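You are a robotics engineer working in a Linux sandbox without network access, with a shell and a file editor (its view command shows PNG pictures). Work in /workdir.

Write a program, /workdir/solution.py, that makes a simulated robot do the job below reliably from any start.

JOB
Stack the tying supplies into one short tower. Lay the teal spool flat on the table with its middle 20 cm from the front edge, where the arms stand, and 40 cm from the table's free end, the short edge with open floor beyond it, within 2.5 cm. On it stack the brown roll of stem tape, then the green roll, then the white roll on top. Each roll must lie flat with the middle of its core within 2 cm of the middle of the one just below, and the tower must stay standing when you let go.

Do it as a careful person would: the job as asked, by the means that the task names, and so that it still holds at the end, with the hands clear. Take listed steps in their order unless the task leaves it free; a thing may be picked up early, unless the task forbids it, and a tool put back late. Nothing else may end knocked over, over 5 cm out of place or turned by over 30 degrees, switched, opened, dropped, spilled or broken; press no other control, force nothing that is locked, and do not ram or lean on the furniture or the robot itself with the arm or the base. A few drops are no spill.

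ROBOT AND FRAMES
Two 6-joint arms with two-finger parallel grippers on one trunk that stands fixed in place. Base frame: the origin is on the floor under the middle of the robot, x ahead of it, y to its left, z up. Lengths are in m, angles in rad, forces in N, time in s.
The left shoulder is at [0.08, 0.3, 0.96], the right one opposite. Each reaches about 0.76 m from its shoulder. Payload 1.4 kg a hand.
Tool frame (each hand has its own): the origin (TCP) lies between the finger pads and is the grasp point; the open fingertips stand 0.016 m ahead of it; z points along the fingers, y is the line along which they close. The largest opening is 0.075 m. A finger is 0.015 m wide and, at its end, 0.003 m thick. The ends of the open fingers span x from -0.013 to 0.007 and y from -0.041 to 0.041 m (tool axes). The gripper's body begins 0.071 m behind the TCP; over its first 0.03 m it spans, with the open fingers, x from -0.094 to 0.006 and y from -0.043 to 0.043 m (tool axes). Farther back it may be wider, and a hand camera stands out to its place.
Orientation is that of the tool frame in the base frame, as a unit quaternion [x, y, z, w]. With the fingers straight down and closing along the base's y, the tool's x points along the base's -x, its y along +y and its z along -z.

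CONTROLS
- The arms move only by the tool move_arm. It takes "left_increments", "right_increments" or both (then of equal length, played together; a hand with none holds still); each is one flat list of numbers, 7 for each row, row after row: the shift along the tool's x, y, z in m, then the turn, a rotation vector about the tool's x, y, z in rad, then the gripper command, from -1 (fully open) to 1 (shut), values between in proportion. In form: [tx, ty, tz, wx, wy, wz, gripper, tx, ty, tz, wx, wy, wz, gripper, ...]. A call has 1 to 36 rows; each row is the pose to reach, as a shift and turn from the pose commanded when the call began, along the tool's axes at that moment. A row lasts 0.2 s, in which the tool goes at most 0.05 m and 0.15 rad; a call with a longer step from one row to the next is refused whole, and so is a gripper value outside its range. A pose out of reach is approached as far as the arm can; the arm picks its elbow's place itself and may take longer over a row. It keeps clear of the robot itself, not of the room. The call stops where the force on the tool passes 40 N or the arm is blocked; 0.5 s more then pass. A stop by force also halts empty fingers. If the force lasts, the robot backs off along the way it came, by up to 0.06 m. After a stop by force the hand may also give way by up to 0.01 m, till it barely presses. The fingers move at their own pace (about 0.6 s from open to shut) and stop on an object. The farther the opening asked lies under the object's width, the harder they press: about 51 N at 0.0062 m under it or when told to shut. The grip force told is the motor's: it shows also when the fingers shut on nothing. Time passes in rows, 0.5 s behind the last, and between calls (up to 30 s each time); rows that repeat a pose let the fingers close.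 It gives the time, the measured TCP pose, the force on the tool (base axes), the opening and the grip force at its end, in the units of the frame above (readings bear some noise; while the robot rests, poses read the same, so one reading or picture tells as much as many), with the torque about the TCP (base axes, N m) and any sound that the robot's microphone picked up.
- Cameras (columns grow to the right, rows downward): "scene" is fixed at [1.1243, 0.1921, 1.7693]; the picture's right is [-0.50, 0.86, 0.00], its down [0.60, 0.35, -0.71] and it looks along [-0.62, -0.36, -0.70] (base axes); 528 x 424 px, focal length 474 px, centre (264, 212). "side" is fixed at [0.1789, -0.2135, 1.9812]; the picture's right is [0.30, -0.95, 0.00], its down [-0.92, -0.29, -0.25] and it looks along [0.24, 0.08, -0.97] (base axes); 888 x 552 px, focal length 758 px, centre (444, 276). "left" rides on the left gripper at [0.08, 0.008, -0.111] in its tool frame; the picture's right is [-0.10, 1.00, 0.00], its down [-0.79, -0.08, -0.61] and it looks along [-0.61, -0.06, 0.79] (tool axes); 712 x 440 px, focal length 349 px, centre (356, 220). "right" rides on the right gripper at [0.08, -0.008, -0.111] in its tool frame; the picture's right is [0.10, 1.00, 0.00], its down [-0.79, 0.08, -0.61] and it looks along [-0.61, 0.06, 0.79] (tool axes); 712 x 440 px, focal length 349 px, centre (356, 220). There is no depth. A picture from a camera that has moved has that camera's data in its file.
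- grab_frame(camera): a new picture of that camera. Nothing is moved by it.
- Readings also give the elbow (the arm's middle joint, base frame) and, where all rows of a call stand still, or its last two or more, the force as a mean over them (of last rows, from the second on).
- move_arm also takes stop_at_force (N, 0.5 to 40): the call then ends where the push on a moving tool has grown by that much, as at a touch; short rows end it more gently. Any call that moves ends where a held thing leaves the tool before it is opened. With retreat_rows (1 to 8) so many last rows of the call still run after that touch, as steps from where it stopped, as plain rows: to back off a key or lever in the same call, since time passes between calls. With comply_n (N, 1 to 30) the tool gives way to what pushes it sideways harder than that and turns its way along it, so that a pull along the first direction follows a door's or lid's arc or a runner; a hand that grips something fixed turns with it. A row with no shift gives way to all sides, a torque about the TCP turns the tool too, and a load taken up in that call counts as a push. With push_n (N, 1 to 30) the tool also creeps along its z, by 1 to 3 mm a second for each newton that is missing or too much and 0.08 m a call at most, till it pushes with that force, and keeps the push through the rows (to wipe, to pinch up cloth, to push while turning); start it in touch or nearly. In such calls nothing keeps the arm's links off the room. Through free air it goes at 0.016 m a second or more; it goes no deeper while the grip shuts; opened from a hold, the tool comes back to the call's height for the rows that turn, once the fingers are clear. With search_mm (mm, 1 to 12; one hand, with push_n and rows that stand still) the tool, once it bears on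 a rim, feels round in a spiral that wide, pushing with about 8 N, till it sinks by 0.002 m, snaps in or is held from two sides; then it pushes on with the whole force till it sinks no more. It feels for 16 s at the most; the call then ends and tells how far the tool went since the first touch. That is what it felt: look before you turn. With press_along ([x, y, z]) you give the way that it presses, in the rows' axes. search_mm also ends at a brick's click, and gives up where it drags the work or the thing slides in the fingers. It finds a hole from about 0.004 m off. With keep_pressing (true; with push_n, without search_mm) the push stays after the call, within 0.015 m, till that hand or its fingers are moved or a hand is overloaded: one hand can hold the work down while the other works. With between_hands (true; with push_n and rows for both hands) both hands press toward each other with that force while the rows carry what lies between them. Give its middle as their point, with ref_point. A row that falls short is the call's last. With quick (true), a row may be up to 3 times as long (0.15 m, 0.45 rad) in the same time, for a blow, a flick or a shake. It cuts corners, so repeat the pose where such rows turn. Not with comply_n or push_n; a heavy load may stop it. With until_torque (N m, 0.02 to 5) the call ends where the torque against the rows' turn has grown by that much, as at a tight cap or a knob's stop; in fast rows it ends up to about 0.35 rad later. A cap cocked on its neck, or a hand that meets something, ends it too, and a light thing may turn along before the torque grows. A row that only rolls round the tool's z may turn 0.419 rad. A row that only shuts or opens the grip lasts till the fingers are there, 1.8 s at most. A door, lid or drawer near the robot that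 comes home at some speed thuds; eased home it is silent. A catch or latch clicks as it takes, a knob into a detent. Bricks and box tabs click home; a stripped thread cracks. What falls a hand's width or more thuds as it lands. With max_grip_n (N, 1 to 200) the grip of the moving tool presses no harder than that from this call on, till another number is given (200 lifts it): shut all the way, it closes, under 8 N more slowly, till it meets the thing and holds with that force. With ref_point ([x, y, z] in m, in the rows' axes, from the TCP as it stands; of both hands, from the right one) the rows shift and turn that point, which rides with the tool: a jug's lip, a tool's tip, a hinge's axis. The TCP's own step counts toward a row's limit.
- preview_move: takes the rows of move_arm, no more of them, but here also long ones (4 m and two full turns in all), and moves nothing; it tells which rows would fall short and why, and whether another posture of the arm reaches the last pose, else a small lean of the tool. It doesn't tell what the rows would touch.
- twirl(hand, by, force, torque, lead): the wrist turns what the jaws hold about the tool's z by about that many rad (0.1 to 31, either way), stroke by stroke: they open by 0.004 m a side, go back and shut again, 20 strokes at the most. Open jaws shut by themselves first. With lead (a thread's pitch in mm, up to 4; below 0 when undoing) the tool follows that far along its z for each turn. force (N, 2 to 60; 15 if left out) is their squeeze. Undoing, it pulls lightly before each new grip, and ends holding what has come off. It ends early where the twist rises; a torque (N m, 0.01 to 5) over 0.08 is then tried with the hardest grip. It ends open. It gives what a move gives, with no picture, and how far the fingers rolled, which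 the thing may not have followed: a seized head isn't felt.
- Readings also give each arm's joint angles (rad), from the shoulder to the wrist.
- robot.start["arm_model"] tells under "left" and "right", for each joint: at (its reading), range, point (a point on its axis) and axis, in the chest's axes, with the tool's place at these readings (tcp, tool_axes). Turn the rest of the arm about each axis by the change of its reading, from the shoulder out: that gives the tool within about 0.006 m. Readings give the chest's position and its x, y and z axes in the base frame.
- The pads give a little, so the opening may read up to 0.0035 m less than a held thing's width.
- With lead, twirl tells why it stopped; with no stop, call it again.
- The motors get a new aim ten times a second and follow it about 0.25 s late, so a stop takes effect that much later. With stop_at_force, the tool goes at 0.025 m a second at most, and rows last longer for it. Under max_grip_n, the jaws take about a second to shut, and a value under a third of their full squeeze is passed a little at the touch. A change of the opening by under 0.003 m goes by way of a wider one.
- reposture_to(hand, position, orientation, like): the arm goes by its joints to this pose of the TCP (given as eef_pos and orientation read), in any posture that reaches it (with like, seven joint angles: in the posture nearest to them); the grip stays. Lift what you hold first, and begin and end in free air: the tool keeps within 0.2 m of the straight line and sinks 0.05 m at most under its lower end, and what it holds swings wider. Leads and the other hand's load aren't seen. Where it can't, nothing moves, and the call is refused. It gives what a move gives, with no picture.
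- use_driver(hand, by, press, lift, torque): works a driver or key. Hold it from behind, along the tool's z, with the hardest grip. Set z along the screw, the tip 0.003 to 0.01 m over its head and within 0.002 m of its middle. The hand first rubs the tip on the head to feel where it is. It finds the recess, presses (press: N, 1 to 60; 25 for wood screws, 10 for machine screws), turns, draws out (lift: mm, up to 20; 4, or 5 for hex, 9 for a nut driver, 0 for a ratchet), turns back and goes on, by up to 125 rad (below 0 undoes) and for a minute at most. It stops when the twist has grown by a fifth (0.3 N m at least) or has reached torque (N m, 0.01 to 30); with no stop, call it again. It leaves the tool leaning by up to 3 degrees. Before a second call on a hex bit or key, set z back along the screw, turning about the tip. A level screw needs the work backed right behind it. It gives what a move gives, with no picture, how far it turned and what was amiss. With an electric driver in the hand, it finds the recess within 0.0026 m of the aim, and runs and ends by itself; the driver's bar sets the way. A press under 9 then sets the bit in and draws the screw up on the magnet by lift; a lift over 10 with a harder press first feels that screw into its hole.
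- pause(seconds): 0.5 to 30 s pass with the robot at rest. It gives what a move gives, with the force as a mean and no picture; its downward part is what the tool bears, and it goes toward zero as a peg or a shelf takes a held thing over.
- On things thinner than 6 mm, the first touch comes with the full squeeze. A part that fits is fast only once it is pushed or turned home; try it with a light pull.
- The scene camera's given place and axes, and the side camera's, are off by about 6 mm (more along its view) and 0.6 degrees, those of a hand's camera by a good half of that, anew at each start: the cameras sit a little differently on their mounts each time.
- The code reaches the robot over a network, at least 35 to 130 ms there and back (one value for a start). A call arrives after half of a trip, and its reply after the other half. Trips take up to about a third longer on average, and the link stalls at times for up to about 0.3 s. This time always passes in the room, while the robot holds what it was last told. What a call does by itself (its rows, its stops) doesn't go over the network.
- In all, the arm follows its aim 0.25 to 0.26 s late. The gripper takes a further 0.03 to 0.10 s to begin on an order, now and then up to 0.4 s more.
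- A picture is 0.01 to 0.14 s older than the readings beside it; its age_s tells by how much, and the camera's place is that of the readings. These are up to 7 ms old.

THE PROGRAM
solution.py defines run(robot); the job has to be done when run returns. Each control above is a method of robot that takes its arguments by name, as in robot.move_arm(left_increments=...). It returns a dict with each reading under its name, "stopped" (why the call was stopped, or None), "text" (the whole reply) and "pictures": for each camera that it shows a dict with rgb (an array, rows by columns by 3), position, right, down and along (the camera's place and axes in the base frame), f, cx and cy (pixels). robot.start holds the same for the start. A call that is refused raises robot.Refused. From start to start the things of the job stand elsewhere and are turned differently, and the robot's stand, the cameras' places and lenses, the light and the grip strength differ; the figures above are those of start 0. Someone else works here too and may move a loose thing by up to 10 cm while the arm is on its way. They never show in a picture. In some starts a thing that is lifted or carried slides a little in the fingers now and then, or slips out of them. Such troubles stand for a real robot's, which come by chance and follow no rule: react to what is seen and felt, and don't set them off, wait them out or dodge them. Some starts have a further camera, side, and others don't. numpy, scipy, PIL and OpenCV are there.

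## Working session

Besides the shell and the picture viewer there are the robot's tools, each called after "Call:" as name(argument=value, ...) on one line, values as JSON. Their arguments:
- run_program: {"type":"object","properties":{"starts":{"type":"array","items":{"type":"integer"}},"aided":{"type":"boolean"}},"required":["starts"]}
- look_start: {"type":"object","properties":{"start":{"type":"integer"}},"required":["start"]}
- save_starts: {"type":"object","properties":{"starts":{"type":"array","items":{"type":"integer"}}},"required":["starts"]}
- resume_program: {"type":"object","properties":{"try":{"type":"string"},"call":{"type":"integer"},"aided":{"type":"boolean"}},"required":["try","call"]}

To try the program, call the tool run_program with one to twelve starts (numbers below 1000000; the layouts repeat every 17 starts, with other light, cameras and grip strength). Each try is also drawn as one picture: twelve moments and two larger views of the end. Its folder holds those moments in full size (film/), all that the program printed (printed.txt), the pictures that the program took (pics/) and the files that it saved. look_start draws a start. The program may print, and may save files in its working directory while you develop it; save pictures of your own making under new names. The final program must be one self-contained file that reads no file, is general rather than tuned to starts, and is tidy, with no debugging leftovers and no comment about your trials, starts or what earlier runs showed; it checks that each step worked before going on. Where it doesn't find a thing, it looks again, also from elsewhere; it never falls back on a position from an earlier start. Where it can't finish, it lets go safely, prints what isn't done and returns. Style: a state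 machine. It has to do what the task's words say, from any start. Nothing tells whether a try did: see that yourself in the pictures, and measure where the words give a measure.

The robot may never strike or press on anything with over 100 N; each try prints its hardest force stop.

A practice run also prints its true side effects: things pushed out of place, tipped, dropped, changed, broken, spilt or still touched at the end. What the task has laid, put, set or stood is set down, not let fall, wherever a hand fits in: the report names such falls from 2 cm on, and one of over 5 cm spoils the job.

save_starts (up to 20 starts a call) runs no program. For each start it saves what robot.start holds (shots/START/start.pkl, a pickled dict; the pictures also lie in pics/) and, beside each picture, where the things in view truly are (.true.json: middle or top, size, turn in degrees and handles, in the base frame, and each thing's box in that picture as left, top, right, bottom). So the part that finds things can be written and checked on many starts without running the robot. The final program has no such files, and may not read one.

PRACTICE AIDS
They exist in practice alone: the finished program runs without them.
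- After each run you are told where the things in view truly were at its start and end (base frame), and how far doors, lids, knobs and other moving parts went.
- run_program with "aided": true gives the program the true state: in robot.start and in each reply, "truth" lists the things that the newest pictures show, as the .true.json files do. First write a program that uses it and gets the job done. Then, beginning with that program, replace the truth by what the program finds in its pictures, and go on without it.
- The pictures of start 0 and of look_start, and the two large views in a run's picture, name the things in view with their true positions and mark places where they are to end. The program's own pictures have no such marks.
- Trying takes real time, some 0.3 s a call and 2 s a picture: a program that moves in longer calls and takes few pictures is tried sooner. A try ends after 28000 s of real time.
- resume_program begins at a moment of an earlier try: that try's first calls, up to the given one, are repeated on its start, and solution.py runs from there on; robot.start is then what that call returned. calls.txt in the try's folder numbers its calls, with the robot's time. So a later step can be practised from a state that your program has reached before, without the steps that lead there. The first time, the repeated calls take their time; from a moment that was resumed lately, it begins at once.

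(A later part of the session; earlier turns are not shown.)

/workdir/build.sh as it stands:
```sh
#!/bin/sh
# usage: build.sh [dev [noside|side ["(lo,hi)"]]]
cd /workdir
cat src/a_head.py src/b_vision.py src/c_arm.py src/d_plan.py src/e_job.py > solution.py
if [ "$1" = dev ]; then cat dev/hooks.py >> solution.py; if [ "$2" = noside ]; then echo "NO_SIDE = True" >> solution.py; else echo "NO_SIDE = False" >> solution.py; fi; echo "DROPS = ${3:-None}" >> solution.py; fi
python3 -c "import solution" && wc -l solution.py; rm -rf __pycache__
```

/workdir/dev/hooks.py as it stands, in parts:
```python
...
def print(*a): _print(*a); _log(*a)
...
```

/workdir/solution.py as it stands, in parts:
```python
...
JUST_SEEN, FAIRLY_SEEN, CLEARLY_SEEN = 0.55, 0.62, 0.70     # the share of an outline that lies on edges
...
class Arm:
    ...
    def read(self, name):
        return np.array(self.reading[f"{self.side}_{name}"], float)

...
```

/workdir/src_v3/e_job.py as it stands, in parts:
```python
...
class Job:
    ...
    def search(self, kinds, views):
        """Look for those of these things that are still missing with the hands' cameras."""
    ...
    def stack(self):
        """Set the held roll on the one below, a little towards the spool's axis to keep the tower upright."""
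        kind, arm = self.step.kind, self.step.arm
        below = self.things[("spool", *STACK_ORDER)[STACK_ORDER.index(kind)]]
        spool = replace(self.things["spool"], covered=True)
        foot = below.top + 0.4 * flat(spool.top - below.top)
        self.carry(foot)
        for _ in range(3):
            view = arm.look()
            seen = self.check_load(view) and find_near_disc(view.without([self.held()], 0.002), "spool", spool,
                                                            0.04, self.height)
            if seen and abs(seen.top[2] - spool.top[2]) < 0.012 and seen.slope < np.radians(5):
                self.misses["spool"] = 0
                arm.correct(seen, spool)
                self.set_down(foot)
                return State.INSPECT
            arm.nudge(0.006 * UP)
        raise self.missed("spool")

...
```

```bash
cd /workdir && for r in 022_start257 022_start255 021_start250; do echo "#### $r"; grep -n -B22 -A6 "Setback in STACK: the spool" runs/$r/log.txt | cut -c1-210 | grep -v "^--" | head -75; done
```

```text
#### 022_start257
94-      r 1 t 107.4 tip [0.4394 0.0398 0.9089] lag [0.8 1.8 2. ] F [-1.5 -0.8 -0.2] op 0.075
95-      r 1 t 108.2 tip [0.4378 0.0387 0.9065] lag [ 1.1  1.9 -0.2] F [2.3 2.  0.4] op 0.075
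96-    * 18 follow_disc pic 26  d [ 0.6  1.5 -0.2] slope 0.3 q 0.83
97-      r 2 t 109.5 tip [0.4357 0.0356 0.9013] lag [-0.4  0.2  0.3] F [3.  3.1 1.8] op 0.075
98-      r 2 t 111.1 tip [0.4354 0.0358 0.9013] lag [-0.7  0.4  0.3] F [ 1.4  0.1 -0.2] op 0.0649
99-== stack ('brown', 'right') t 111.1
100-      r 3 t 112.3 tip [0.4331 0.0339 0.9224] lag [ -2.3  -1.8 -10.9] F [-0.7  0.  -3. ] op 0.0649
101-      r 2 t 113.3 tip [0.4354 0.0367 0.9345] lag [-1.7 -0.4 -6.5] F [-1.2 -0.6 -2.8] op 0.0649
102-      r 1 t 114.1 tip [0.4422 0.0342 0.9346] lag [-5.2 -0.5  1.2] F [-8.3 -5.9 -2.7] op 0.0649
103-    * 19 follow_disc pic 27  d [ 0.5 -0.7  0.4] slope 0.0 q 0.85
104-      r 1 t 115.5 tip [0.4424 0.0344 0.9348] lag [-4.5 -1.   1.8] F [-4.5 -3.  -0.7] op 0.0649
105-      r 1 t 116.3 tip [0.4453 0.0349 0.932 ] lag [-4.8 -1.2  0.3] F [-6.7 -5.1 -2.7] op 0.0649
106-      r 4 t 117.7 tip [0.5279 0.0283 0.9387] lag [-2.6  0.5  3.3] F [0.5 0.4 0.4] op 0.0649
107-    * 20 follow_disc pic 28  d [-0.8 -0.5  0.4] slope 0.6 q 0.83
108-    * 21 find_near_disc pic 28 spool d [  0.7  -1.2 -12.6] slope 0.8 q 0.94
109-      r 2 t 119.7 tip [0.5279 0.0283 0.9429] lag [-2.6  0.4  1.5] F [-8.7 -5.6 -4.6] op 0.0649
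110-    * 22 follow_disc pic 29  d [ 0.2 -0.1 -0. ] slope 0.1 q 0.82
111-    * 23 find_near_disc pic 29 spool d [  0.8  -1.2 -12.9] slope 0.8 q 0.95
112-      r 2 t 121.7 tip [0.5286 0.0283 0.9507] lag [-1.9  0.4  3.3] F [ 0.4  0.3 -0.8] op 0.0649
113-    * 24 follow_disc pic 30  d [-0.2  0.1 -0.4] slope 0.2 q 0.84
114-    * 25 find_near_disc pic 30 spool d [  0.6  -1.4 -12.7] slope 0.8 q 0.95
115-      r 2 t 123.7 tip [0.5281 0.0277 0.9553] lag [-2.4 -0.2  1.9] F [-6.6 -4.6 -3.6] op 0.0649
116:Setback in STACK: the spool isn't where it was
117-== recover ('brown', 'right') t 123.7
118-== set_aside ('brown', 'right') t 123.7
119-      r 1 t 124.6 tip [0.5263 0.0269 0.9648] lag [-1.7 -0.8 -1.9] F [-8.6 -6.2 -4.2] op 0.0649
120-      r 1 t 125.4 tip [0.526  0.027  0.9652] lag [-2.  -0.7 -1.5] F [-5.3 -3.5 -2.3] op 0.0649
121-    * 26 follow_disc pic 31  d [-0.  -0.2  0.3] slope 0.1 q 0.85
122-      r 1 t 126.6 tip [0.5261 0.0271 0.9676] lag [-2.  -0.8  1.3] F [-11.8  -7.3  -5.8] op 0.0649
222-      r 2 t 225.0 tip [ 0.5957 -0.0929  0.918 ] lag [ 0.6 -0.7  8.7] F [ 0.5 -0.3  2. ] op 0.0749
223-      r 2 t 226.0 tip [ 0.5941 -0.0933  0.9086] lag [-0.3 -0.6  5.8] F [0.1 0.1 1.3] op 0.0749
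224-    * 43 follow_disc pic 52  d [ 0.1  0.2 -0.3] slope 0.1 q 0.87
225-      r 2 t 227.4 tip [ 0.595  -0.0936  0.9024] lag [ 0.8 -0.6  7.4] F [ 1.3 -0.4  1.6] op 0.0749
226-      r 2 t 229.2 tip [ 0.5946 -0.0933  0.9002] lag [ 0.4 -0.3  5.2] F [-4.3 -0.4 -0.4] op 0.0645
227-== stack ('green', 'right') t 229.2
228-      r 3 t 230.4 tip [ 0.593  -0.0942  0.9314] lag [-1.6 -0.9 -0.8] F [ 3.7  0.7 -0.3] op 0.0645
229-      r 2 t 231.4 tip [ 0.577  -0.0639  0.9216] lag [ -2.1  -0.9 -10.7] F [ 2.7  0.8 -1. ] op 0.0645
230-    * 44 follow_disc pic 53  d [-2.6 -1.4  0.5] slope 0.4 q 0.83
231-      r 1 t 232.6 tip [ 0.5803 -0.0621  0.9418] lag [-1.5 -0.5 -3. ] F [-2.5 -1.8 -2.1] op 0.0645
232-      r 6 t 234.4 tip [0.5312 0.0281 0.9372] lag [-4.  -1.2 -8.4] F [-4.7 -2.8 -2.6] op 0.0645
233-      r 2 t 235.4 tip [0.5353 0.0304 0.9526] lag [-2.7  0.1  1.1] F [-7.8 -5.6 -4. ] op 0.0645
234-      r 1 t 236.2 tip [0.5362 0.0306 0.9521] lag [-1.8  1.1  5.4] F [1.7 1.  1.6] op 0.0645
235-    * 45 follow_disc pic 54  d [0.5 0.8 0.2] slope 0.8 q 0.77
236-    * 46 find_near_disc pic 54 spool d [  1.   -5.3 -12.3] slope 0.3 q 0.92
237-      r 2 t 238.4 tip [0.5357 0.0299 0.9536] lag [-2.2  0.4  1. ] F [-10.1  -6.6  -5.1] op 0.0645
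238-    * 47 follow_disc pic 55  d [-0.1 -0.   0.2] slope 0.0 q 0.77
239-    * 48 find_near_disc pic 55 spool d [  1.2  -5.4 -12.3] slope 0.3 q 0.88
240-      r 2 t 240.6 tip [0.536  0.0291 0.9597] lag [-1.9 -0.4  1.1] F [-6.2 -4.4 -2.6] op 0.0645
241-    * 49 follow_disc pic 56  d [-0.3  0.  -0.4] slope 0.1 q 0.81
242-    * 50 find_near_disc pic 56 spool d [  1.2  -6.2 -12.4] slope 0.3 q 0.89
243-      r 2 t 242.8 tip [0.5356 0.0292 0.9672] lag [-2.4 -0.3  2.5] F [-5.5 -3.9 -3. ] op 0.0645
244:Setback in STACK: the spool isn't where it was
245-== recover ('green', 'right') t 242.8
246-== set_aside ('green', 'right') t 242.8
247-      r 1 t 243.6 tip [0.534  0.0282 0.975 ] lag [-1.6 -1.  -1.8] F [-7.3 -4.5 -3.9] op 0.0645
248-      r 1 t 244.4 tip [0.534  0.0282 0.9752] lag [-1.6 -1.  -1.5] F [-5.1 -2.9 -3.2] op 0.0645
249-    * 51 follow_disc pic 57  d [0.3 0.1 0.4] slope 0.0 q 0.82
250-      r 1 t 245.6 tip [0.534  0.0282 0.9752] lag [-1.3 -0.8 -1.1] F [-5.6 -4.1 -3.1] op 0.0645
#### 022_start255
124-      r 1 t 128.6 tip [ 0.4208 -0.2115  0.9047] lag [-3.7  1.  -0.7] F [-3.8 -0.7 -1. ] op 0.075
125-      r 1 t 129.5 tip [ 0.4246 -0.2125  0.9079] lag [-2.   0.2 -0.3] F [-3.3 -0.8 -1.4] op 0.075
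126-    * 20 follow_disc pic 28  d [ 0.2 -2.   0.5] slope 0.3 q 0.90
127-      r 2 t 131.0 tip [ 0.4267 -0.2096  0.9058] lag [0.4 1.1 4.6] F [-1.   0.4  1.4] op 0.075
128-      r 1 t 131.8 tip [ 0.427  -0.209   0.9025] lag [0.7 1.7 6.3] F [0.7 0.9 3.8] op 0.0749
129-      r 2 t 133.5 tip [ 0.4273 -0.2089  0.9022] lag [1.  1.9 6. ] F [0.8 1.3 2.6] op 0.0647
130-== stack ('brown', 'right') t 133.5
131-      r 3 t 134.7 tip [ 0.4252 -0.2094  0.9257] lag [-2.1 -0.5 -8.5] F [ 2.7  1.5 -2.9] op 0.0647
132-      r 2 t 135.8 tip [ 0.4276 -0.2086  0.9333] lag [-1.3 -0.1 -6.8] F [-0.5 -0.6 -2.1] op 0.0647
133-      r 4 t 137.3 tip [ 0.4822 -0.1273  0.934 ] lag [-1.2 -2.2 -0.4] F [-5.3 -2.8 -1.8] op 0.0647
134-    * 21 follow_disc pic 29  d [-2.3  1.9  0.2] slope 0.8 q 0.87
135-      r 1 t 138.5 tip [ 0.4843 -0.1282  0.9347] lag [-1.5 -1.   0.3] F [-7.4 -2.3 -1.8] op 0.0647
136-      r 5 t 140.2 tip [ 0.531  -0.0623  0.9342] lag [-0.7 -3.8 -0.2] F [-8.9 -5.4 -4.3] op 0.0647
137-    * 22 follow_disc pic 30  d [ 0.8 -0.2  0.3] slope 0.3 q 0.87
138-    * 23 find_near_disc pic 30 spool d [-1.4 -0.5  0.7] slope 5.1 q 0.92
139-      r 2 t 142.4 tip [ 0.5314 -0.062   0.9404] lag [-0.3 -3.5  0. ] F [-5.7 -3.3 -2.1] op 0.0647
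140-    * 24 follow_disc pic 31  d [-0.2  0.  -0.5] slope 0.1 q 0.86
141-    * 25 find_near_disc pic 31 spool d [-1.4 -0.1  0.8] slope 5.2 q 0.86
142-      r 2 t 144.5 tip [ 0.5324 -0.0613  0.9486] lag [ 0.6 -2.8  2.2] F [-8.1 -4.5 -2.5] op 0.0647
143-    * 26 follow_disc pic 32  d [ 0.  -0.1  0.4] slope 0.0 q 0.87
144-    * 27 find_near_disc pic 32 spool d [-1.4  0.7  0.8] slope 5.1 q 0.89
145-      r 2 t 146.6 tip [ 0.532  -0.0611  0.9546] lag [ 0.2 -2.6  2.2] F [-1.6 -0.7 -0.4] op 0.0647
146:Setback in STACK: the spool isn't where it was
147-== recover ('brown', 'right') t 146.6
148-== set_aside ('brown', 'right') t 146.6
149-      r 1 t 147.4 tip [ 0.5311 -0.0623  0.963 ] lag [-0.8 -1.2  0. ] F [-4.  -2.2 -3. ] op 0.0647
150-      r 1 t 148.3 tip [ 0.5312 -0.0623  0.9629] lag [-0.7 -1.2  0. ] F [-5.8 -3.1 -2.5] op 0.0647
151-    * 28 follow_disc pic 33  d [-0.5  0.5 -0.1] slope 0.0 q 0.86
152-      r 1 t 149.7 tip [ 0.5319 -0.0617  0.9641] lag [-0.6 -0.1  1.1] F [2.8 1.8 1. ] op 0.0647
#### 021_start250
106-      l 1 t 125.6 tip [0.4825 0.0188 0.9227] lag [-1.9 -0.1  1.5] F [-4.1  3.1 -0.8] op 0.0749
107-      l 1 t 126.3 tip [0.4838 0.0205 0.9232] lag [-1.2  0.   1.7] F [-3.5  2.5 -1.1] op 0.0749
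108-    * 22 follow_disc pic 25  d [ 0.1 -0.1  0.4] slope 0.0 q 0.93
109-      l 2 t 127.7 tip [0.4852 0.0197 0.9201] lag [ 0.3 -0.9  6.6] F [ 0.2 -0.2  1.1] op 0.0749
110-      l 1 t 128.5 tip [0.4849 0.0199 0.9159] lag [-0.  -0.7  7.3] F [ 0.1 -0.9  2. ] op 0.0749
111-      l 2 t 130.0 tip [0.4846 0.0196 0.9145] lag [-0.3 -1.   5.9] F [-4.1  4.1 -0.7] op 0.0644
112-== stack ('brown', 'left') t 130.0
113-      l 2 t 131.0 tip [0.4831 0.0213 0.9305] lag [-1.6  1.7 -3.2] F [-4.8  4.6 -3.1] op 0.0644
114-      l 1 t 131.7 tip [0.4835 0.0207 0.9343] lag [-1.2  1.1  0.2] F [-3.3  3.5 -2.2] op 0.0644
115-    * 23 follow_disc pic 26  d [-0.8 -0.9 -0.2] slope 0.7 q 0.94
116-      l 1 t 132.9 tip [0.4838 0.0211 0.9344] lag [-1.6  0.4  0.2] F [-1.8  1.4 -1.1] op 0.0644
117-      l 4 t 134.3 tip [0.5232 0.072  0.9237] lag [ -4.7   2.  -10.4] F [-1.2  0.2 -2. ] op 0.0644
118-      l 2 t 135.2 tip [0.5295 0.0696 0.94  ] lag [-1.6  1.1 -1.4] F [-4.1  2.7 -1.8] op 0.0644
119-    * 24 follow_disc pic 27  d [ 1.  -0.7  0.1] slope 0.3 q 0.96
120-    * 25 find_near_disc pic 27 spool d [-3.6 -0.7 -4.6] slope 6.1 q 0.95
121-      l 2 t 137.3 tip [0.53   0.0698 0.947 ] lag [-1.2  1.2 -0.4] F [-6.6  3.6 -4.1] op 0.0644
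122-    * 26 follow_disc pic 28  d [-0.3  0.3  0.1] slope 0.2 q 0.94
123-    * 27 find_near_disc pic 28 spool d [-4.2 -0.7 -4.5] slope 6.1 q 0.96
124-      l 2 t 139.3 tip [0.5296 0.0696 0.9532] lag [-1.6  1.  -0.2] F [-4.4  2.6 -1.9] op 0.0644
125-    * 28 follow_disc pic 29  d [ 0.1 -0.  -0.3] slope 0.0 q 0.91
126-    * 29 find_near_disc pic 29 spool d [-4.7 -1.6 -4.5] slope 6.2 q 0.96
127-      l 2 t 141.4 tip [0.5295 0.0697 0.9602] lag [-1.7  1.1  0.8] F [-5.7  2.8 -2.1] op 0.0644
128:Setback in STACK: the spool isn't where it was
129-== recover ('brown', 'left') t 141.4
130-== set_aside ('brown', 'left') t 141.4
131-      l 1 t 142.2 tip [0.5277 0.0707 0.9653] lag [-1.8  1.1 -3.1] F [-2.9  1.5 -2.5] op 0.0644
132-      l 1 t 142.9 tip [0.527  0.0707 0.9681] lag [-2.5  1.1 -0.3] F [-5.   3.7 -3.3] op 0.0644
133-    * 30 follow_disc pic 30  d [-0.   0.5 -0. ] slope 0.2 q 0.90
134-      l 1 t 144.2 tip [0.5275 0.07   0.9699] lag [-2.   0.9  1.4] F [ 2.7 -1.   1.3] op 0.0644
```

```bash
cd /workdir && cat dev/sheet.py; cat dev/rp.py
```

```text
import sys
exec(open('/workdir/dev/rp.py').read())
# usage: sheet.py out run:call run:call ...   (crops of hand views with expected (red) and found (yellow))
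tiles=[]; cache={}
for a in sys.argv[2:]:
    run,n=a.split(':'); D=cache.setdefault(run,None) or load(run); cache[run]=D
    name,v,args,r=call(D,int(n)); e=[x for x in args if isinstance(x,Disc)][0]
    im=draw(v,[e,r])[:300,156:556].copy(); cv2.putText(im,a[-8:],(4,290),0,0.5,(255,255,255),1); tiles.append(im)
while len(tiles)%3: tiles.append(tiles[0]*0)
Image.fromarray(np.vstack([np.hstack(tiles[i:i+3]) for i in range(0,len(tiles),3)])).save(sys.argv[1])
import pickle,sys,numpy as np
from PIL import Image
exec(''.join(open(f'/workdir/src/{f}.py').read() for f in ('a_head','b_vision','c_arm','d_plan','e_job')))
np.set_printoptions(precision=4,suppress=True,linewidth=200)
def load(run): return pickle.load(open(f'/workdir/runs/{run}/dump.pkl','rb'))
def undisc(x): return Disc(**(x|{'shape':ROLL if x['shape'] else SPOOL})) if isinstance(x,dict) else x
def call(D,n):
    name,num,o,ax,mask,args,r=D[1][n]; v=View(D[0][num]); v.origin,v.axes=o,ax
    v.open=np.unpackbits(mask)[:v.open.size].reshape(v.open.shape); v.rgb=D[0][num]['rgb']
    return name,v,[undisc(a) for a in args],undisc(r)
def draw(v,discs,zoom=1,box=None):
    im=cv2.resize((v.rgb*(0.5+0.5*v.open[...,None])).astype(np.uint8),None,fx=zoom,fy=zoom)
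    for d,c in zip(discs,[(255,0,0),(255,255,0),(255,0,255),(0,255,255)]*5):
        if d is None: continue
        o,val=disc_outline(v,d)
        for u in v.pixels(o(val)[0]): cv2.circle(im,tuple(((u+0.5)*zoom).astype(int).tolist()),1,c,-1)
    return im if box is None else im[box[1]*zoom:box[3]*zoom,box[0]*zoom:box[2]*zoom]
```

```bash
cd /workdir && python3 - <<'EOF'
import glob,re,numpy as np
rows=[]
for f in sorted(glob.glob('runs/0*/log.txt')):
    n=int(f.split('/')[1][:3])
    if n<14: continue
    st=None
    for l in open(f):
        if l.startswith('=='): st=l.split()[1]; kind=l.split("'")[1] if "'" in l else None
        m=re.search(r'find_near_disc pic \d+ spool (None|d \[(.*?)\] slope (\S+) q (\S+))',l)
        if m and st=='stack':
            if m.group(1)=='None': rows.append((f,kind,None)); continue
            d=np.array(m.group(2).split(),float); rows.append((f,kind,(d,float(m.group(3)),float(m.group(4)))))
ok=[r for r in rows if r[2]]
print(len(rows),len(ok))
q=np.array([r[2][2] for r in ok]); print('q pct',np.percentile(q,[0,1,5,25,50,95]))
for r in rows:
    if r[2] is None or abs(r[2][0][2])>7 or r[2][1]>3.5 or r[2][2]<0.7: print(r[0][5:-8],r[1],r[2])
EOF
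sed -n 195,222p runs/022_start257/log.txt | cut -c1-230
```

```text
194 190
q pct [0.75 0.78 0.82 0.88 0.91 0.98]
020_start247 brown None
021_start250 brown (array([-3.6, -0.7, -4.6]), 6.1, 0.95)
021_start250 brown (array([-4.2, -0.7, -4.5]), 6.1, 0.96)
021_start250 brown (array([-4.7, -1.6, -4.5]), 6.2, 0.96)
022_start255 brown (array([-1.4, -0.5,  0.7]), 5.1, 0.92)
022_start255 brown (array([-1.4, -0.1,  0.8]), 5.2, 0.86)
022_start255 brown (array([-1.4,  0.7,  0.8]), 5.1, 0.89)
022_start256 brown None
022_start256 brown None
022_start257 brown (array([  0.7,  -1.2, -12.6]), 0.8, 0.94)
022_start257 brown (array([  0.8,  -1.2, -12.9]), 0.8, 0.95)
022_start257 brown (array([  0.6,  -1.4, -12.7]), 0.8, 0.95)
022_start257 green (array([  1. ,  -5.3, -12.3]), 0.3, 0.92)
022_start257 green (array([  1.2,  -5.4, -12.3]), 0.3, 0.88)
022_start257 green (array([  1.2,  -6.2, -12.4]), 0.3, 0.89)
022_start259 brown None
022_start260 brown (array([  1. ,   6.1, -10.1]), 1.8, 0.92)
    * 40 follow_disc pic 47  d [ 0.1 -0.6 -0.2] slope 0.3 q 0.79
      l 2 t 197.1 tip [0.4297 0.0336 0.905 ] lag [-0.4 -1.3  3.9] F [-1.9 -0.5  1.4] op 0.0751
      l 1 t 197.9 tip [0.4298 0.0335 0.9018] lag [-0.3 -1.4  5. ] F [ 0.8 -0.9  1.6] op 0.0751
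      l 2 t 199.6 tip [0.4303 0.0338 0.9018] lag [ 0.2 -1.1  5. ] F [-0.8 -0.5  0.9] op 0.0648
      l 3 t 200.8 tip [0.427  0.0359 0.9227] lag [ -3.3   2.  -11.2] F [-0.6  0.4 -2. ] op 0.0648
      l 2 t 201.8 tip [0.4312 0.0329 0.9359] lag [-1.3  0.6 -5.8] F [-1.   1.2 -1.6] op 0.0648
      l 14 t 205.2 tip [ 0.5987 -0.0831  0.9363] lag [-3.3 -0.6  2.1] F [-12.4   9.3  -3.1] op 0.0648
INJECT green on loose at 23 mm
      l 2 t 206.4 tip [ 0.6    -0.0835  0.9376] lag [-2.1 -1.   3.4] F [-7.3  5.1 -1.9] op 0.0749
Setback in STACK: injected drop
== recover ('green', 'left') t 206.4
      l 2 t 207.4 tip [ 0.6001 -0.0835  0.9376] lag [-2.  -1.   3.4] F [-6.8  4.9 -1.3] op 0.0749
      l 4 t 208.8 tip [ 0.5708 -0.0623  0.9943] lag [ 1.2 -0.5 -5.7] F [-7.3  4.4 -3.8] op 0.0749
== survey ('green', 'left') t 208.8
      l 14 t 212.2 tip [0.2623 0.4734 1.0136] lag [-4.4 -0.2 -1.4] F [-0.5 -2.9 -2. ] op 0.0749
   things {'white': ([0.6184, -0.0782, 0.9127], 0.0), 'spool': ([0.5602, 0.0495, 0.919], 0.0), 'brown': ([0.5621, 0.0459, 0.9317], 0.0), 'green': ([0.5972, -0.0922, 0.9127], 0.0)} spot [0.5606 0.0505 0.9   ]
== decide ('green', 'left') t 212.2
   grip yaw off 10 lean 39
== pick ('green', 'right') t 212.2
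      r 11 t 217.1 tip [ 0.5287 -0.133   1.0004] lag [0.  0.5 0.4] F [-9.6 -2.7 -4.5] op 0.0749
      r 3 t 218.2 tip [ 0.5629 -0.114   0.9697] lag [-0.  -1.2  3. ] F [-12.1  -3.4  -4.6] op 0.0749
    * 41 find_near_disc pic 50 green d [ 0.8  6.2 -2.1] slope 1.4 q 0.87
      r 4 t 220.6 tip [ 0.5812 -0.1036  0.9151] lag [ 0.4 -1.6 -6.7] F [12.8  3.3  2.3] op 0.0749
      r 1 t 221.4 tip [ 0.5799 -0.103   0.9146] lag [ -0.8  -2.1 -11.9] F [ 0.  -1.5 -3.1] op 0.0749
      r 2 t 222.4 tip [ 0.5813 -0.1011  0.9229] lag [-0.1 -0.9 -8.6] F [-1.2 -1.  -1.3] op 0.0749
    * 42 follow_disc pic 51  d [-1.4 -0.5  2.1] slope 0.5 q 0.82
      r 3 t 224.0 tip [ 0.5939 -0.0947  0.9204] lag [-0.7 -1.8  3. ] F [-7.4 -3.5 -3.2] op 0.0749
      r 2 t 225.0 tip [ 0.5957 -0.0929  0.918 ] lag [ 0.6 -0.7  8.7] F [ 0.5 -0.3  2. ] op 0.0749
```

```bash
cd /workdir && python3 - <<'EOF'
p='src/e_job.py'; s=open(p).read()
old="            if seen and abs(seen.top[2] - spool.top[2]) < 0.012 and seen.slope < np.radians(5):\n"
new="            if seen and seen.quality > FAIRLY_SEEN and abs(seen.top[2] - spool.top[2]) < 0.02:\n"
assert s.count(old)==1; open(p,'w').write(s.replace(old,new))
EOF
./build.sh && awk 'length>120{print FILENAME": "FNR": "length}' solution.py; python3 -m pyflakes solution.py 2>&1 | head; python3 - <<'EOF'
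import ast,re,collections
src=open('/workdir/solution.py').read(); t=ast.parse(src)
names=[]
for n in ast.walk(t):
    if isinstance(n,(ast.FunctionDef,ast.ClassDef)): names.append(n.name)
    if isinstance(n,ast.Assign):
        for x in ast.walk(n.targets[0]):
            if isinstance(x,ast.Name) and isinstance(x.ctx,ast.Store): names.append(x.id)
            if isinstance(x,ast.Attribute) and isinstance(x.ctx,ast.Store): names.append(x.attr)
    if isinstance(n,(ast.Import,ast.ImportFrom)): names+= [a.asname or a.name for a in n.names]
print('used once:',[n for n in set(names) if len(re.findall(r'\b'+re.escape(n)+r'\b',src))<2])
for f in ast.walk(t):
    if isinstance(f,ast.FunctionDef):
        st={x.id for x in ast.walk(f) if isinstance(x,ast.Name) and isinstance(x.ctx,ast.Store)}|{a.arg for a in f.args.args}
        ld={x.id for x in ast.walk(f) if isinstance(x,ast.Name) and isinstance(x.ctx,ast.Load)}
        if st-ld-{'_','self'}: print(f.name,st-ld)
print(re.findall(r'.*\b(?:open\(|truth|pickle|debug|trial|start \d).*',src))
EOF
```

```text
1470 solution.py
python3.13: No module named pyflakes
used once: []
[]
```

Call:
run_program(starts=[300,301,302,303,304,305,306,307,308,309,310,311])

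```text
start 300: the program ran to its end; ended at 178 s after 153 calls; force stops 0; side effects: none; picture: runs/023_start300/film.png
truly, at the start (base frame, m): trim spool middle [0.376, 0.158, 0.91], turned -93.0 degrees; bouquet table top [0.58, -0.05, 0.9], turned -90.0 degrees; stem tape middle [0.37, -0.064, 0.906], turned -26.0 degrees; stem tape middle [0.406, 0.05, 0.906], turned 97.0 degrees; stem tape middle [0.47, -0.103, 0.906], turned -90.0 degrees; aspidistra leaf middle [0.437, -0.308, 0.909], turned -85.0 degrees
truly, at the end (base frame, m): trim spool middle [0.506, 0.001, 0.91], turned -106.0 degrees; bouquet table top [0.58, -0.05, 0.9], turned -90.0 degrees; stem tape middle [0.507, 0.0, 0.926], turned -29.0 degrees; stem tape middle [0.508, -0.001, 0.939], turned 99.0 degrees; stem tape middle [0.512, 0.0, 0.952], turned -73.0 degrees; aspidistra leaf middle [0.437, -0.308, 0.909], turned -85.0 degrees
truly, parts that move: leaf shine spray trigger turns from 0 (shut) to 20 (open) degrees: -0 at the start, -0 to -0 on the way, -0 at the end
Setback in PICK: the white roll isn't where it was
Done: the tower stands on its spot.

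start 301: the program ran to its end; ended at 195 s after 155 calls; force stops 0; side effects: none; picture: runs/023_start301/film.png
truly, at the start (base frame, m): trim spool middle [0.47, 0.159, 0.91], turned -90.0 degrees; bouquet table top [0.63, 0.0, 0.9], turned -90.0 degrees; stem tape middle [0.425, -0.08, 0.906], turned 31.0 degrees; stem tape middle [0.446, 0.035, 0.906], turned -45.0 degrees; stem tape middle [0.547, -0.094, 0.906], turned 160.0 degrees; aspidistra leaf middle [0.487, -0.356, 0.909], turned -85.0 degrees; leaf shine spray middle [0.69, -0.241, 1.012], turned 110.0 degrees; leaf shine spray trigger middle [0.7, -0.27, 1.08], turned to -0.0 degrees (shut 0.0, open 20.0)
truly, at the end (base frame, m): trim spool middle [0.563, 0.053, 0.91], turned -95.0 degrees; bouquet table top [0.63, 0.0, 0.9], turned -90.0 degrees; stem tape middle [0.563, 0.051, 0.926], turned 50.0 degrees; stem tape middle [0.565, 0.05, 0.939], turned -37.0 degrees; stem tape middle [0.568, 0.048, 0.952], turned 172.0 degrees; aspidistra leaf middle [0.487, -0.356, 0.909], turned -85.0 degrees
truly, parts that move: leaf shine spray trigger turns from 0 (shut) to 20 (open) degrees: -0 at the start, -0 to -0 on the way, -0 at the end
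Setback in SLIDE: the spool isn't where it was
Done: the tower stands on its spot.

start 302: the program ran to its end; ended at 187 s after 150 calls; force stops 0; side effects: none; picture: runs/023_start302/film.png
truly, at the start (base frame, m): trim spool middle [0.452, 0.221, 0.91], turned -90.0 degrees; bouquet table top [0.63, 0.0, 0.9], turned -90.0 degrees; stem tape middle [0.438, -0.009, 0.906], turned -179.0 degrees; stem tape middle [0.432, 0.11, 0.906], turned -145.0 degrees; stem tape middle [0.479, -0.09, 0.906], turned -90.0 degrees; aspidistra leaf middle [0.446, -0.295, 0.909], turned -85.0 degrees; leaf shine spray middle [0.649, -0.18, 1.012], turned 110.0 degrees; leaf shine spray trigger middle [0.659, -0.209, 1.08], turned to -0.0 degrees (shut 0.0, open 20.0)
truly, at the end (base frame, m): trim spool middle [0.559, 0.05, 0.91], turned -104.0 degrees; bouquet table top [0.63, 0.0, 0.9], turned -90.0 degrees; stem tape middle [0.561, 0.049, 0.926], turned -166.0 degrees; stem tape middle [0.564, 0.048, 0.939], turned -144.0 degrees; stem tape middle [0.564, 0.046, 0.952], turned -73.0 degrees; aspidistra leaf middle [0.446, -0.295, 0.909], turned -85.0 degrees
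truly, parts that move: leaf shine spray trigger turns from 0 (shut) to 20 (open) degrees: -0 at the start, -0 to -0 on the way, -0 at the end
Setback in SLIDE: the spool isn't where it was
Done: the tower stands on its spot.

start 303: the program ran to its end; ended at 167 s after 143 calls; force stops 0; side effects: none; picture: runs/023_start303/film.png
truly, at the start (base frame, m): trim spool middle [0.42, 0.21, 0.91], turned -90.0 degrees; bouquet table top [0.58, -0.05, 0.9], turned -90.0 degrees; stem tape middle [0.39, -0.03, 0.906], turned -90.0 degrees; stem tape middle [0.398, 0.064, 0.906], turned -93.0 degrees; stem tape middle [0.47, -0.1, 0.906], turned -90.0 degrees; aspidistra leaf middle [0.437, -0.305, 0.909], turned -85.0 degrees
truly, at the end (base frame, m): trim spool middle [0.506, 0.002, 0.91], turned -110.0 degrees; bouquet table top [0.58, -0.05, 0.9], turned -90.0 degrees; stem tape middle [0.506, 0.004, 0.926], turned -95.0 degrees; stem tape middle [0.512, 0.003, 0.939], turned -91.0 degrees; stem tape middle [0.514, 0.004, 0.952], turned -82.0 degrees; aspidistra leaf middle [0.437, -0.305, 0.909], turned -85.0 degrees
truly, parts that move: leaf shine spray trigger turns from 0 (shut) to 20 (open) degrees: -0 at the start, -0 to -0 on the way, -0 at the end
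Done: the tower stands on its spot.

start 304: the program ran to its end; ended at 179 s after 148 calls; force stops 0; side effects: none; picture: runs/023_start304/film.png
truly, at the start (base frame, m): trim spool middle [0.484, 0.131, 0.91], turned 175.0 degrees; bouquet table top [0.63, -0.1, 0.9], turned -90.0 degrees; stem tape middle [0.431, -0.114, 0.906], turned -73.0 degrees; stem tape middle [0.427, -0.01, 0.906], turned 136.0 degrees; stem tape middle [0.52, -0.156, 0.906], turned -90.0 degrees; aspidistra leaf middle [0.487, -0.361, 0.909], turned -85.0 degrees; leaf shine spray middle [0.69, -0.246, 1.012], turned 110.0 degrees; leaf shine spray trigger middle [0.7, -0.275, 1.08], turned to -0.0 degrees (shut 0.0, open 20.0)
truly, at the end (base frame, m): trim spool middle [0.56, -0.05, 0.91], turned 163.0 degrees; bouquet table top [0.63, -0.1, 0.9], turned -90.0 degrees; stem tape middle [0.563, -0.05, 0.926], turned -65.0 degrees; stem tape middle [0.564, -0.05, 0.939], turned 124.0 degrees; stem tape middle [0.565, -0.049, 0.952], turned -81.0 degrees; aspidistra leaf middle [0.487, -0.361, 0.909], turned -85.0 degrees
truly, parts that move: leaf shine spray trigger turns from 0 (shut) to 20 (open) degrees: -0 at the start, -0 to -0 on the way, -0 at the end
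Setback in PICK: the brown roll isn't where it was
Done: the tower stands on its spot.

start 305: the program ran to its end; ended at 171 s after 143 calls; force stops 0; side effects: none; picture: runs/023_start305/film.png
truly, at the start (base frame, m): trim spool middle [0.477, 0.162, 0.91], turned 87.0 degrees; bouquet table top [0.63, -0.1, 0.9], turned -90.0 degrees; stem tape middle [0.403, -0.126, 0.906], turned 20.0 degrees; stem tape middle [0.435, 0.04, 0.906], turned -42.0 degrees; stem tape middle [0.52, -0.156, 0.906], turned -90.0 degrees; aspidistra leaf middle [0.487, -0.361, 0.909], turned -85.0 degrees; leaf shine spray middle [0.69, -0.246, 1.012], turned 110.0 degrees; leaf shine spray trigger middle [0.7, -0.275, 1.08], turned to -0.0 degrees (shut 0.0, open 20.0)
truly, at the end (base frame, m): trim spool middle [0.558, -0.047, 0.91], turned 75.0 degrees; bouquet table top [0.63, -0.1, 0.9], turned -90.0 degrees; stem tape middle [0.559, -0.047, 0.926], turned 20.0 degrees; stem tape middle [0.558, -0.047, 0.939], turned -53.0 degrees; stem tape middle [0.562, -0.047, 0.952], turned -81.0 degrees; aspidistra leaf middle [0.487, -0.361, 0.909], turned -85.0 degrees
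truly, parts that move: leaf shine spray trigger turns from 0 (shut) to 20 (open) degrees: -0 at the start, -0 to -0 on the way, -0 at the end
Done: the tower stands on its spot.

start 306: the program ran to its end; ended at 166 s after 136 calls; force stops 0; side effects: none; picture: runs/023_start306/film.png
truly, at the start (base frame, m): trim spool middle [0.467, 0.115, 0.91], turned -16.0 degrees; bouquet table top [0.63, -0.1, 0.9], turned -90.0 degrees; stem tape middle [0.417, -0.154, 0.906], turned 16.0 degrees; stem tape middle [0.408, -0.019, 0.906], turned 93.0 degrees; stem tape middle [0.513, -0.162, 0.906], turned 95.0 degrees; aspidistra leaf middle [0.449, -0.395, 0.909], turned -85.0 degrees; leaf shine spray middle [0.652, -0.28, 1.012], turned 110.0 degrees; leaf shine spray trigger middle [0.662, -0.309, 1.08], turned to -0.0 degrees (shut 0.0, open 20.0)
truly, at the end (base frame, m): trim spool middle [0.562, -0.049, 0.91], turned -28.0 degrees; bouquet table top [0.63, -0.1, 0.9], turned -90.0 degrees; stem tape middle [0.562, -0.05, 0.926], turned 20.0 degrees; stem tape middle [0.563, -0.048, 0.939], turned 81.0 degrees; stem tape middle [0.564, -0.048, 0.952], turned 105.0 degrees; aspidistra leaf middle [0.449, -0.395, 0.909], turned -85.0 degrees; leaf shine spray trigger middle [0.662, -0.309, 1.08], turned to -0.0 degrees (shut 0.0, open 20.0); leaf shine spray middle [0.652, -0.28, 1.012], turned 110.0 degrees
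truly, parts that move: leaf shine spray trigger turns from 0 (shut) to 20 (open) degrees: -0 at the start, -0 to -0 on the way, -0 at the end
Done: the tower stands on its spot.

start 307: the program ran to its end; ended at 179 s after 146 calls; force stops 0; side effects: none; picture: runs/023_start307/film.png
truly, at the start (base frame, m): trim spool middle [0.47, 0.157, 0.91], turned -90.0 degrees; bouquet table top [0.63, -0.1, 0.9], turned -90.0 degrees; stem tape middle [0.414, -0.04, 0.906], turned -144.0 degrees; stem tape middle [0.528, 0.048, 0.906], turned 95.0 degrees; stem tape middle [0.52, -0.153, 0.906], turned -90.0 degrees; aspidistra leaf middle [0.487, -0.358, 0.909], turned -85.0 degrees; leaf shine spray middle [0.69, -0.243, 1.012], turned 110.0 degrees; leaf shine spray trigger middle [0.7, -0.272, 1.08], turned to -0.0 degrees (shut 0.0, open 20.0)
truly, at the end (base frame, m): trim spool middle [0.562, -0.047, 0.91], turned -105.0 degrees; bouquet table top [0.63, -0.1, 0.9], turned -90.0 degrees; stem tape middle [0.561, -0.047, 0.926], turned -153.0 degrees; stem tape middle [0.567, -0.048, 0.939], turned 85.0 degrees; stem tape middle [0.57, -0.047, 0.952], turned -81.0 degrees; aspidistra leaf middle [0.487, -0.358, 0.909], turned -85.0 degrees
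truly, parts that move: leaf shine spray trigger turns from 0 (shut) to 20 (open) degrees: -0 at the start, -0 to -0 on the way, -0 at the end
Done: the tower stands on its spot.

start 308: the program ran to its end; ended at 183 s after 146 calls; force stops 0; side effects: none; picture: runs/023_start308/film.png
truly, at the start (base frame, m): trim spool middle [0.55, 0.134, 0.91], turned 100.0 degrees; bouquet table top [0.63, 0.0, 0.9], turned -90.0 degrees; stem tape middle [0.422, -0.068, 0.906], turned -24.0 degrees; stem tape middle [0.43, 0.034, 0.906], turned -145.0 degrees; stem tape middle [0.618, -0.075, 0.906], turned -109.0 degrees; aspidistra leaf middle [0.487, -0.344, 0.909], turned -85.0 degrees; leaf shine spray middle [0.69, -0.229, 1.012], turned 110.0 degrees; leaf shine spray trigger middle [0.7, -0.258, 1.08], turned to -0.0 degrees (shut 0.0, open 20.0)
truly, at the end (base frame, m): trim spool middle [0.557, 0.049, 0.91], turned 95.0 degrees; bouquet table top [0.63, 0.0, 0.9], turned -90.0 degrees; stem tape middle [0.558, 0.047, 0.926], turned -20.0 degrees; stem tape middle [0.557, 0.045, 0.939], turned -137.0 degrees; stem tape middle [0.561, 0.046, 0.952], turned -96.0 degrees; aspidistra leaf middle [0.487, -0.344, 0.909], turned -85.0 degrees
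truly, parts that move: leaf shine spray trigger turns from 0 (shut) to 20 (open) degrees: -0 at the start, -0 to -0 on the way, -0 at the end
Setback in PICK: the brown roll isn't where it was
Done: the tower stands on its spot.

start 309: the program ran to its end; ended at 184 s after 148 calls; force stops 0; side effects: none; picture: runs/023_start309/film.png
truly, at the start (base frame, m): trim spool middle [0.47, 0.207, 0.91], turned -90.0 degrees; bouquet table top [0.63, -0.05, 0.9], turned -90.0 degrees; stem tape middle [0.437, -0.01, 0.906], turned 72.0 degrees; stem tape middle [0.458, 0.085, 0.906], turned 174.0 degrees; stem tape middle [0.52, -0.103, 0.906], turned -90.0 degrees; aspidistra leaf middle [0.487, -0.308, 0.909], turned -85.0 degrees; leaf shine spray middle [0.69, -0.193, 1.012], turned 110.0 degrees; leaf shine spray trigger middle [0.7, -0.222, 1.08], turned to -0.0 degrees (shut 0.0, open 20.0)
truly, at the end (base frame, m): trim spool middle [0.562, 0.006, 0.91], turned -107.0 degrees; bouquet table top [0.63, -0.05, 0.9], turned -90.0 degrees; stem tape middle [0.562, 0.007, 0.926], turned 82.0 degrees; stem tape middle [0.562, 0.011, 0.939], turned 172.0 degrees; stem tape middle [0.564, 0.009, 0.952], turned -82.0 degrees; aspidistra leaf middle [0.487, -0.308, 0.909], turned -85.0 degrees
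truly, parts that move: leaf shine spray trigger turns from 0 (shut) to 20 (open) degrees: -0 at the start, -0 to -0 on the way, -0 at the end
Done: the tower stands on its spot.

start 310: the program ran to its end; ended at 172 s after 141 calls; force stops 0; side effects: none; picture: runs/023_start310/film.png
truly, at the start (base frame, m): trim spool middle [0.449, 0.249, 0.91], turned 89.0 degrees; bouquet table top [0.63, 0.0, 0.9], turned -90.0 degrees; stem tape middle [0.428, 0.01, 0.906], turned 115.0 degrees; stem tape middle [0.417, 0.118, 0.906], turned 47.0 degrees; stem tape middle [0.52, -0.047, 0.906], turned -90.0 degrees; aspidistra leaf middle [0.487, -0.252, 0.909], turned -85.0 degrees; leaf shine spray middle [0.69, -0.137, 1.012], turned 110.0 degrees
truly, at the end (base frame, m): trim spool middle [0.562, 0.057, 0.91], turned 69.0 degrees; bouquet table top [0.63, 0.0, 0.9], turned -90.0 degrees; stem tape middle [0.561, 0.056, 0.926], turned 127.0 degrees; stem tape middle [0.564, 0.054, 0.939], turned 49.0 degrees; stem tape middle [0.566, 0.051, 0.952], turned -89.0 degrees; aspidistra leaf middle [0.487, -0.252, 0.909], turned -85.0 degrees
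truly, parts that move: leaf shine spray trigger turns from 0 (shut) to 20 (open) degrees: -0 at the start, -0 to -0 on the way, -0 at the end
Done: the tower stands on its spot.

start 311: the program ran to its end; ended at 180 s after 146 calls; force stops 0; side effects: none; picture: runs/023_start311/film.png
truly, at the start (base frame, m): trim spool middle [0.462, 0.096, 0.91], turned -89.0 degrees; bouquet table top [0.63, -0.1, 0.9], turned -90.0 degrees; stem tape middle [0.396, -0.12, 0.906], turned -90.0 degrees; stem tape middle [0.451, -0.017, 0.906], turned 171.0 degrees; stem tape middle [0.529, -0.153, 0.906], turned -3.0 degrees; aspidistra leaf middle [0.443, -0.395, 0.909], turned -85.0 degrees; leaf shine spray middle [0.646, -0.28, 1.012], turned 110.0 degrees; leaf shine spray trigger middle [0.656, -0.309, 1.08], turned to -0.0 degrees (shut 0.0, open 20.0)
truly, at the end (base frame, m): trim spool middle [0.563, -0.053, 0.91], turned -105.0 degrees; bouquet table top [0.63, -0.1, 0.9], turned -90.0 degrees; stem tape middle [0.562, -0.052, 0.926], turned -92.0 degrees; stem tape middle [0.564, -0.051, 0.939], turned 161.0 degrees; stem tape middle [0.566, -0.05, 0.952], turned 5.0 degrees; aspidistra leaf middle [0.443, -0.395, 0.909], turned -85.0 degrees; leaf shine spray trigger middle [0.656, -0.309, 1.08], turned to -0.0 degrees (shut 0.0, open 20.0); leaf shine spray middle [0.646, -0.28, 1.012], turned 110.0 degrees
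truly, parts that move: leaf shine spray trigger turns from 0 (shut) to 20 (open) degrees: -0 at the start, -0 to -0 on the way, -0 at the end
Setback in SLIDE: the spool isn't where it was
Done: the tower stands on its spot.
```

View /workdir/runs/023_start308/film.png

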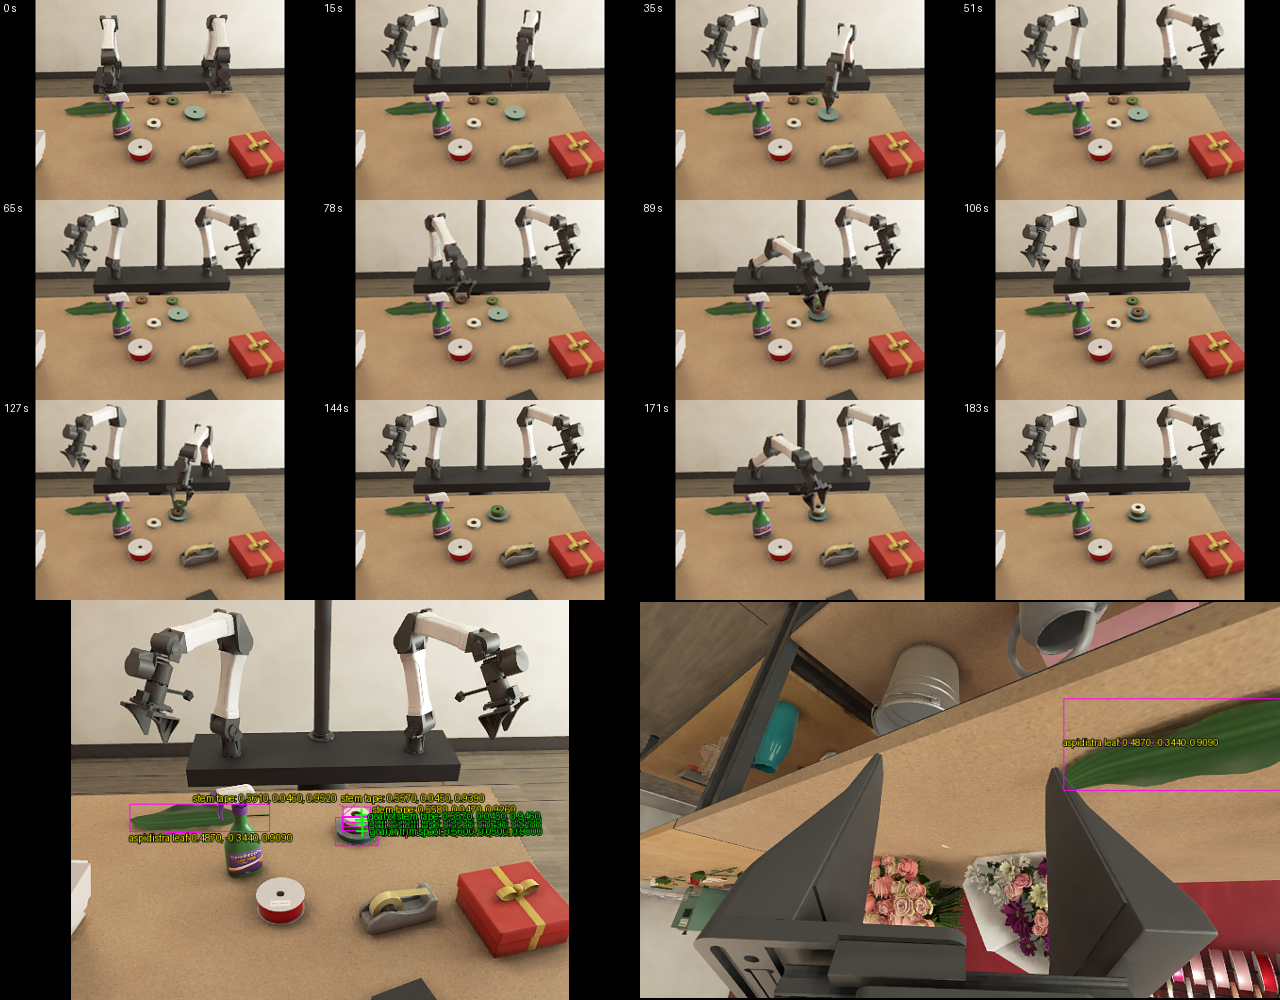

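```bash
cd /workdir && ls runs/023_start308 runs/023_start308/film; ls runs/023_start308/pics | head -70 | tr '\n' ' '; head -5 runs/023_start308/calls.txt | cut -c1-200
```

```text
runs/023_start308:
calls.txt
film
film.png
pics
printed.txt
solution.py

runs/023_start308/film:
00_0s.png
01_15s.png
02_35s.png
03_51s.png
04_65s.png
05_78s.png
06_89s.png
07_106s.png
08_127s.png
09_144s.png
10_171s.png
11_183s.png
000_left.json 000_left.png 000_right.json 000_right.png 000_scene.json 000_scene.png 000_side.json 000_side.png 006_side.json 006_side.png 007_scene.json 007_scene.png 011_left.json 011_left.png 016_left.json 016_left.png 018_left.json 018_left.png 025_left.json 025_left.png 028_left.json 028_left.png 030_left.json 030_left.png 032_left.json 032_left.png 035_left.json 035_left.png 037_left.json 037_left.png 039_left.json 039_left.png 046_side.json 046_side.png 047_scene.json 047_scene.png 051_left.json 051_left.png 054_left.json 054_left.png 058_side.json 058_side.png 059_scene.json 059_scene.png 062_right.json 062_right.png 066_right.json 066_right.png 069_right.json 069_right.png 078_right.json 078_right.png 081_right.json 081_right.png 093_right.json 093_right.png 097_side.json 097_side.png 098_scene.json 098_scene.png 101_left.json 101_left.png 105_left.json 105_left.png 111_left.json 111_left.png 118_left.json 118_left.png 122_left.json 122_left.png 1 2.1 s move_arm
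2 4.4 s move_arm
3 6.4 s move_arm
4 8.6 s move_arm
5 8.7 s grab_frame
```

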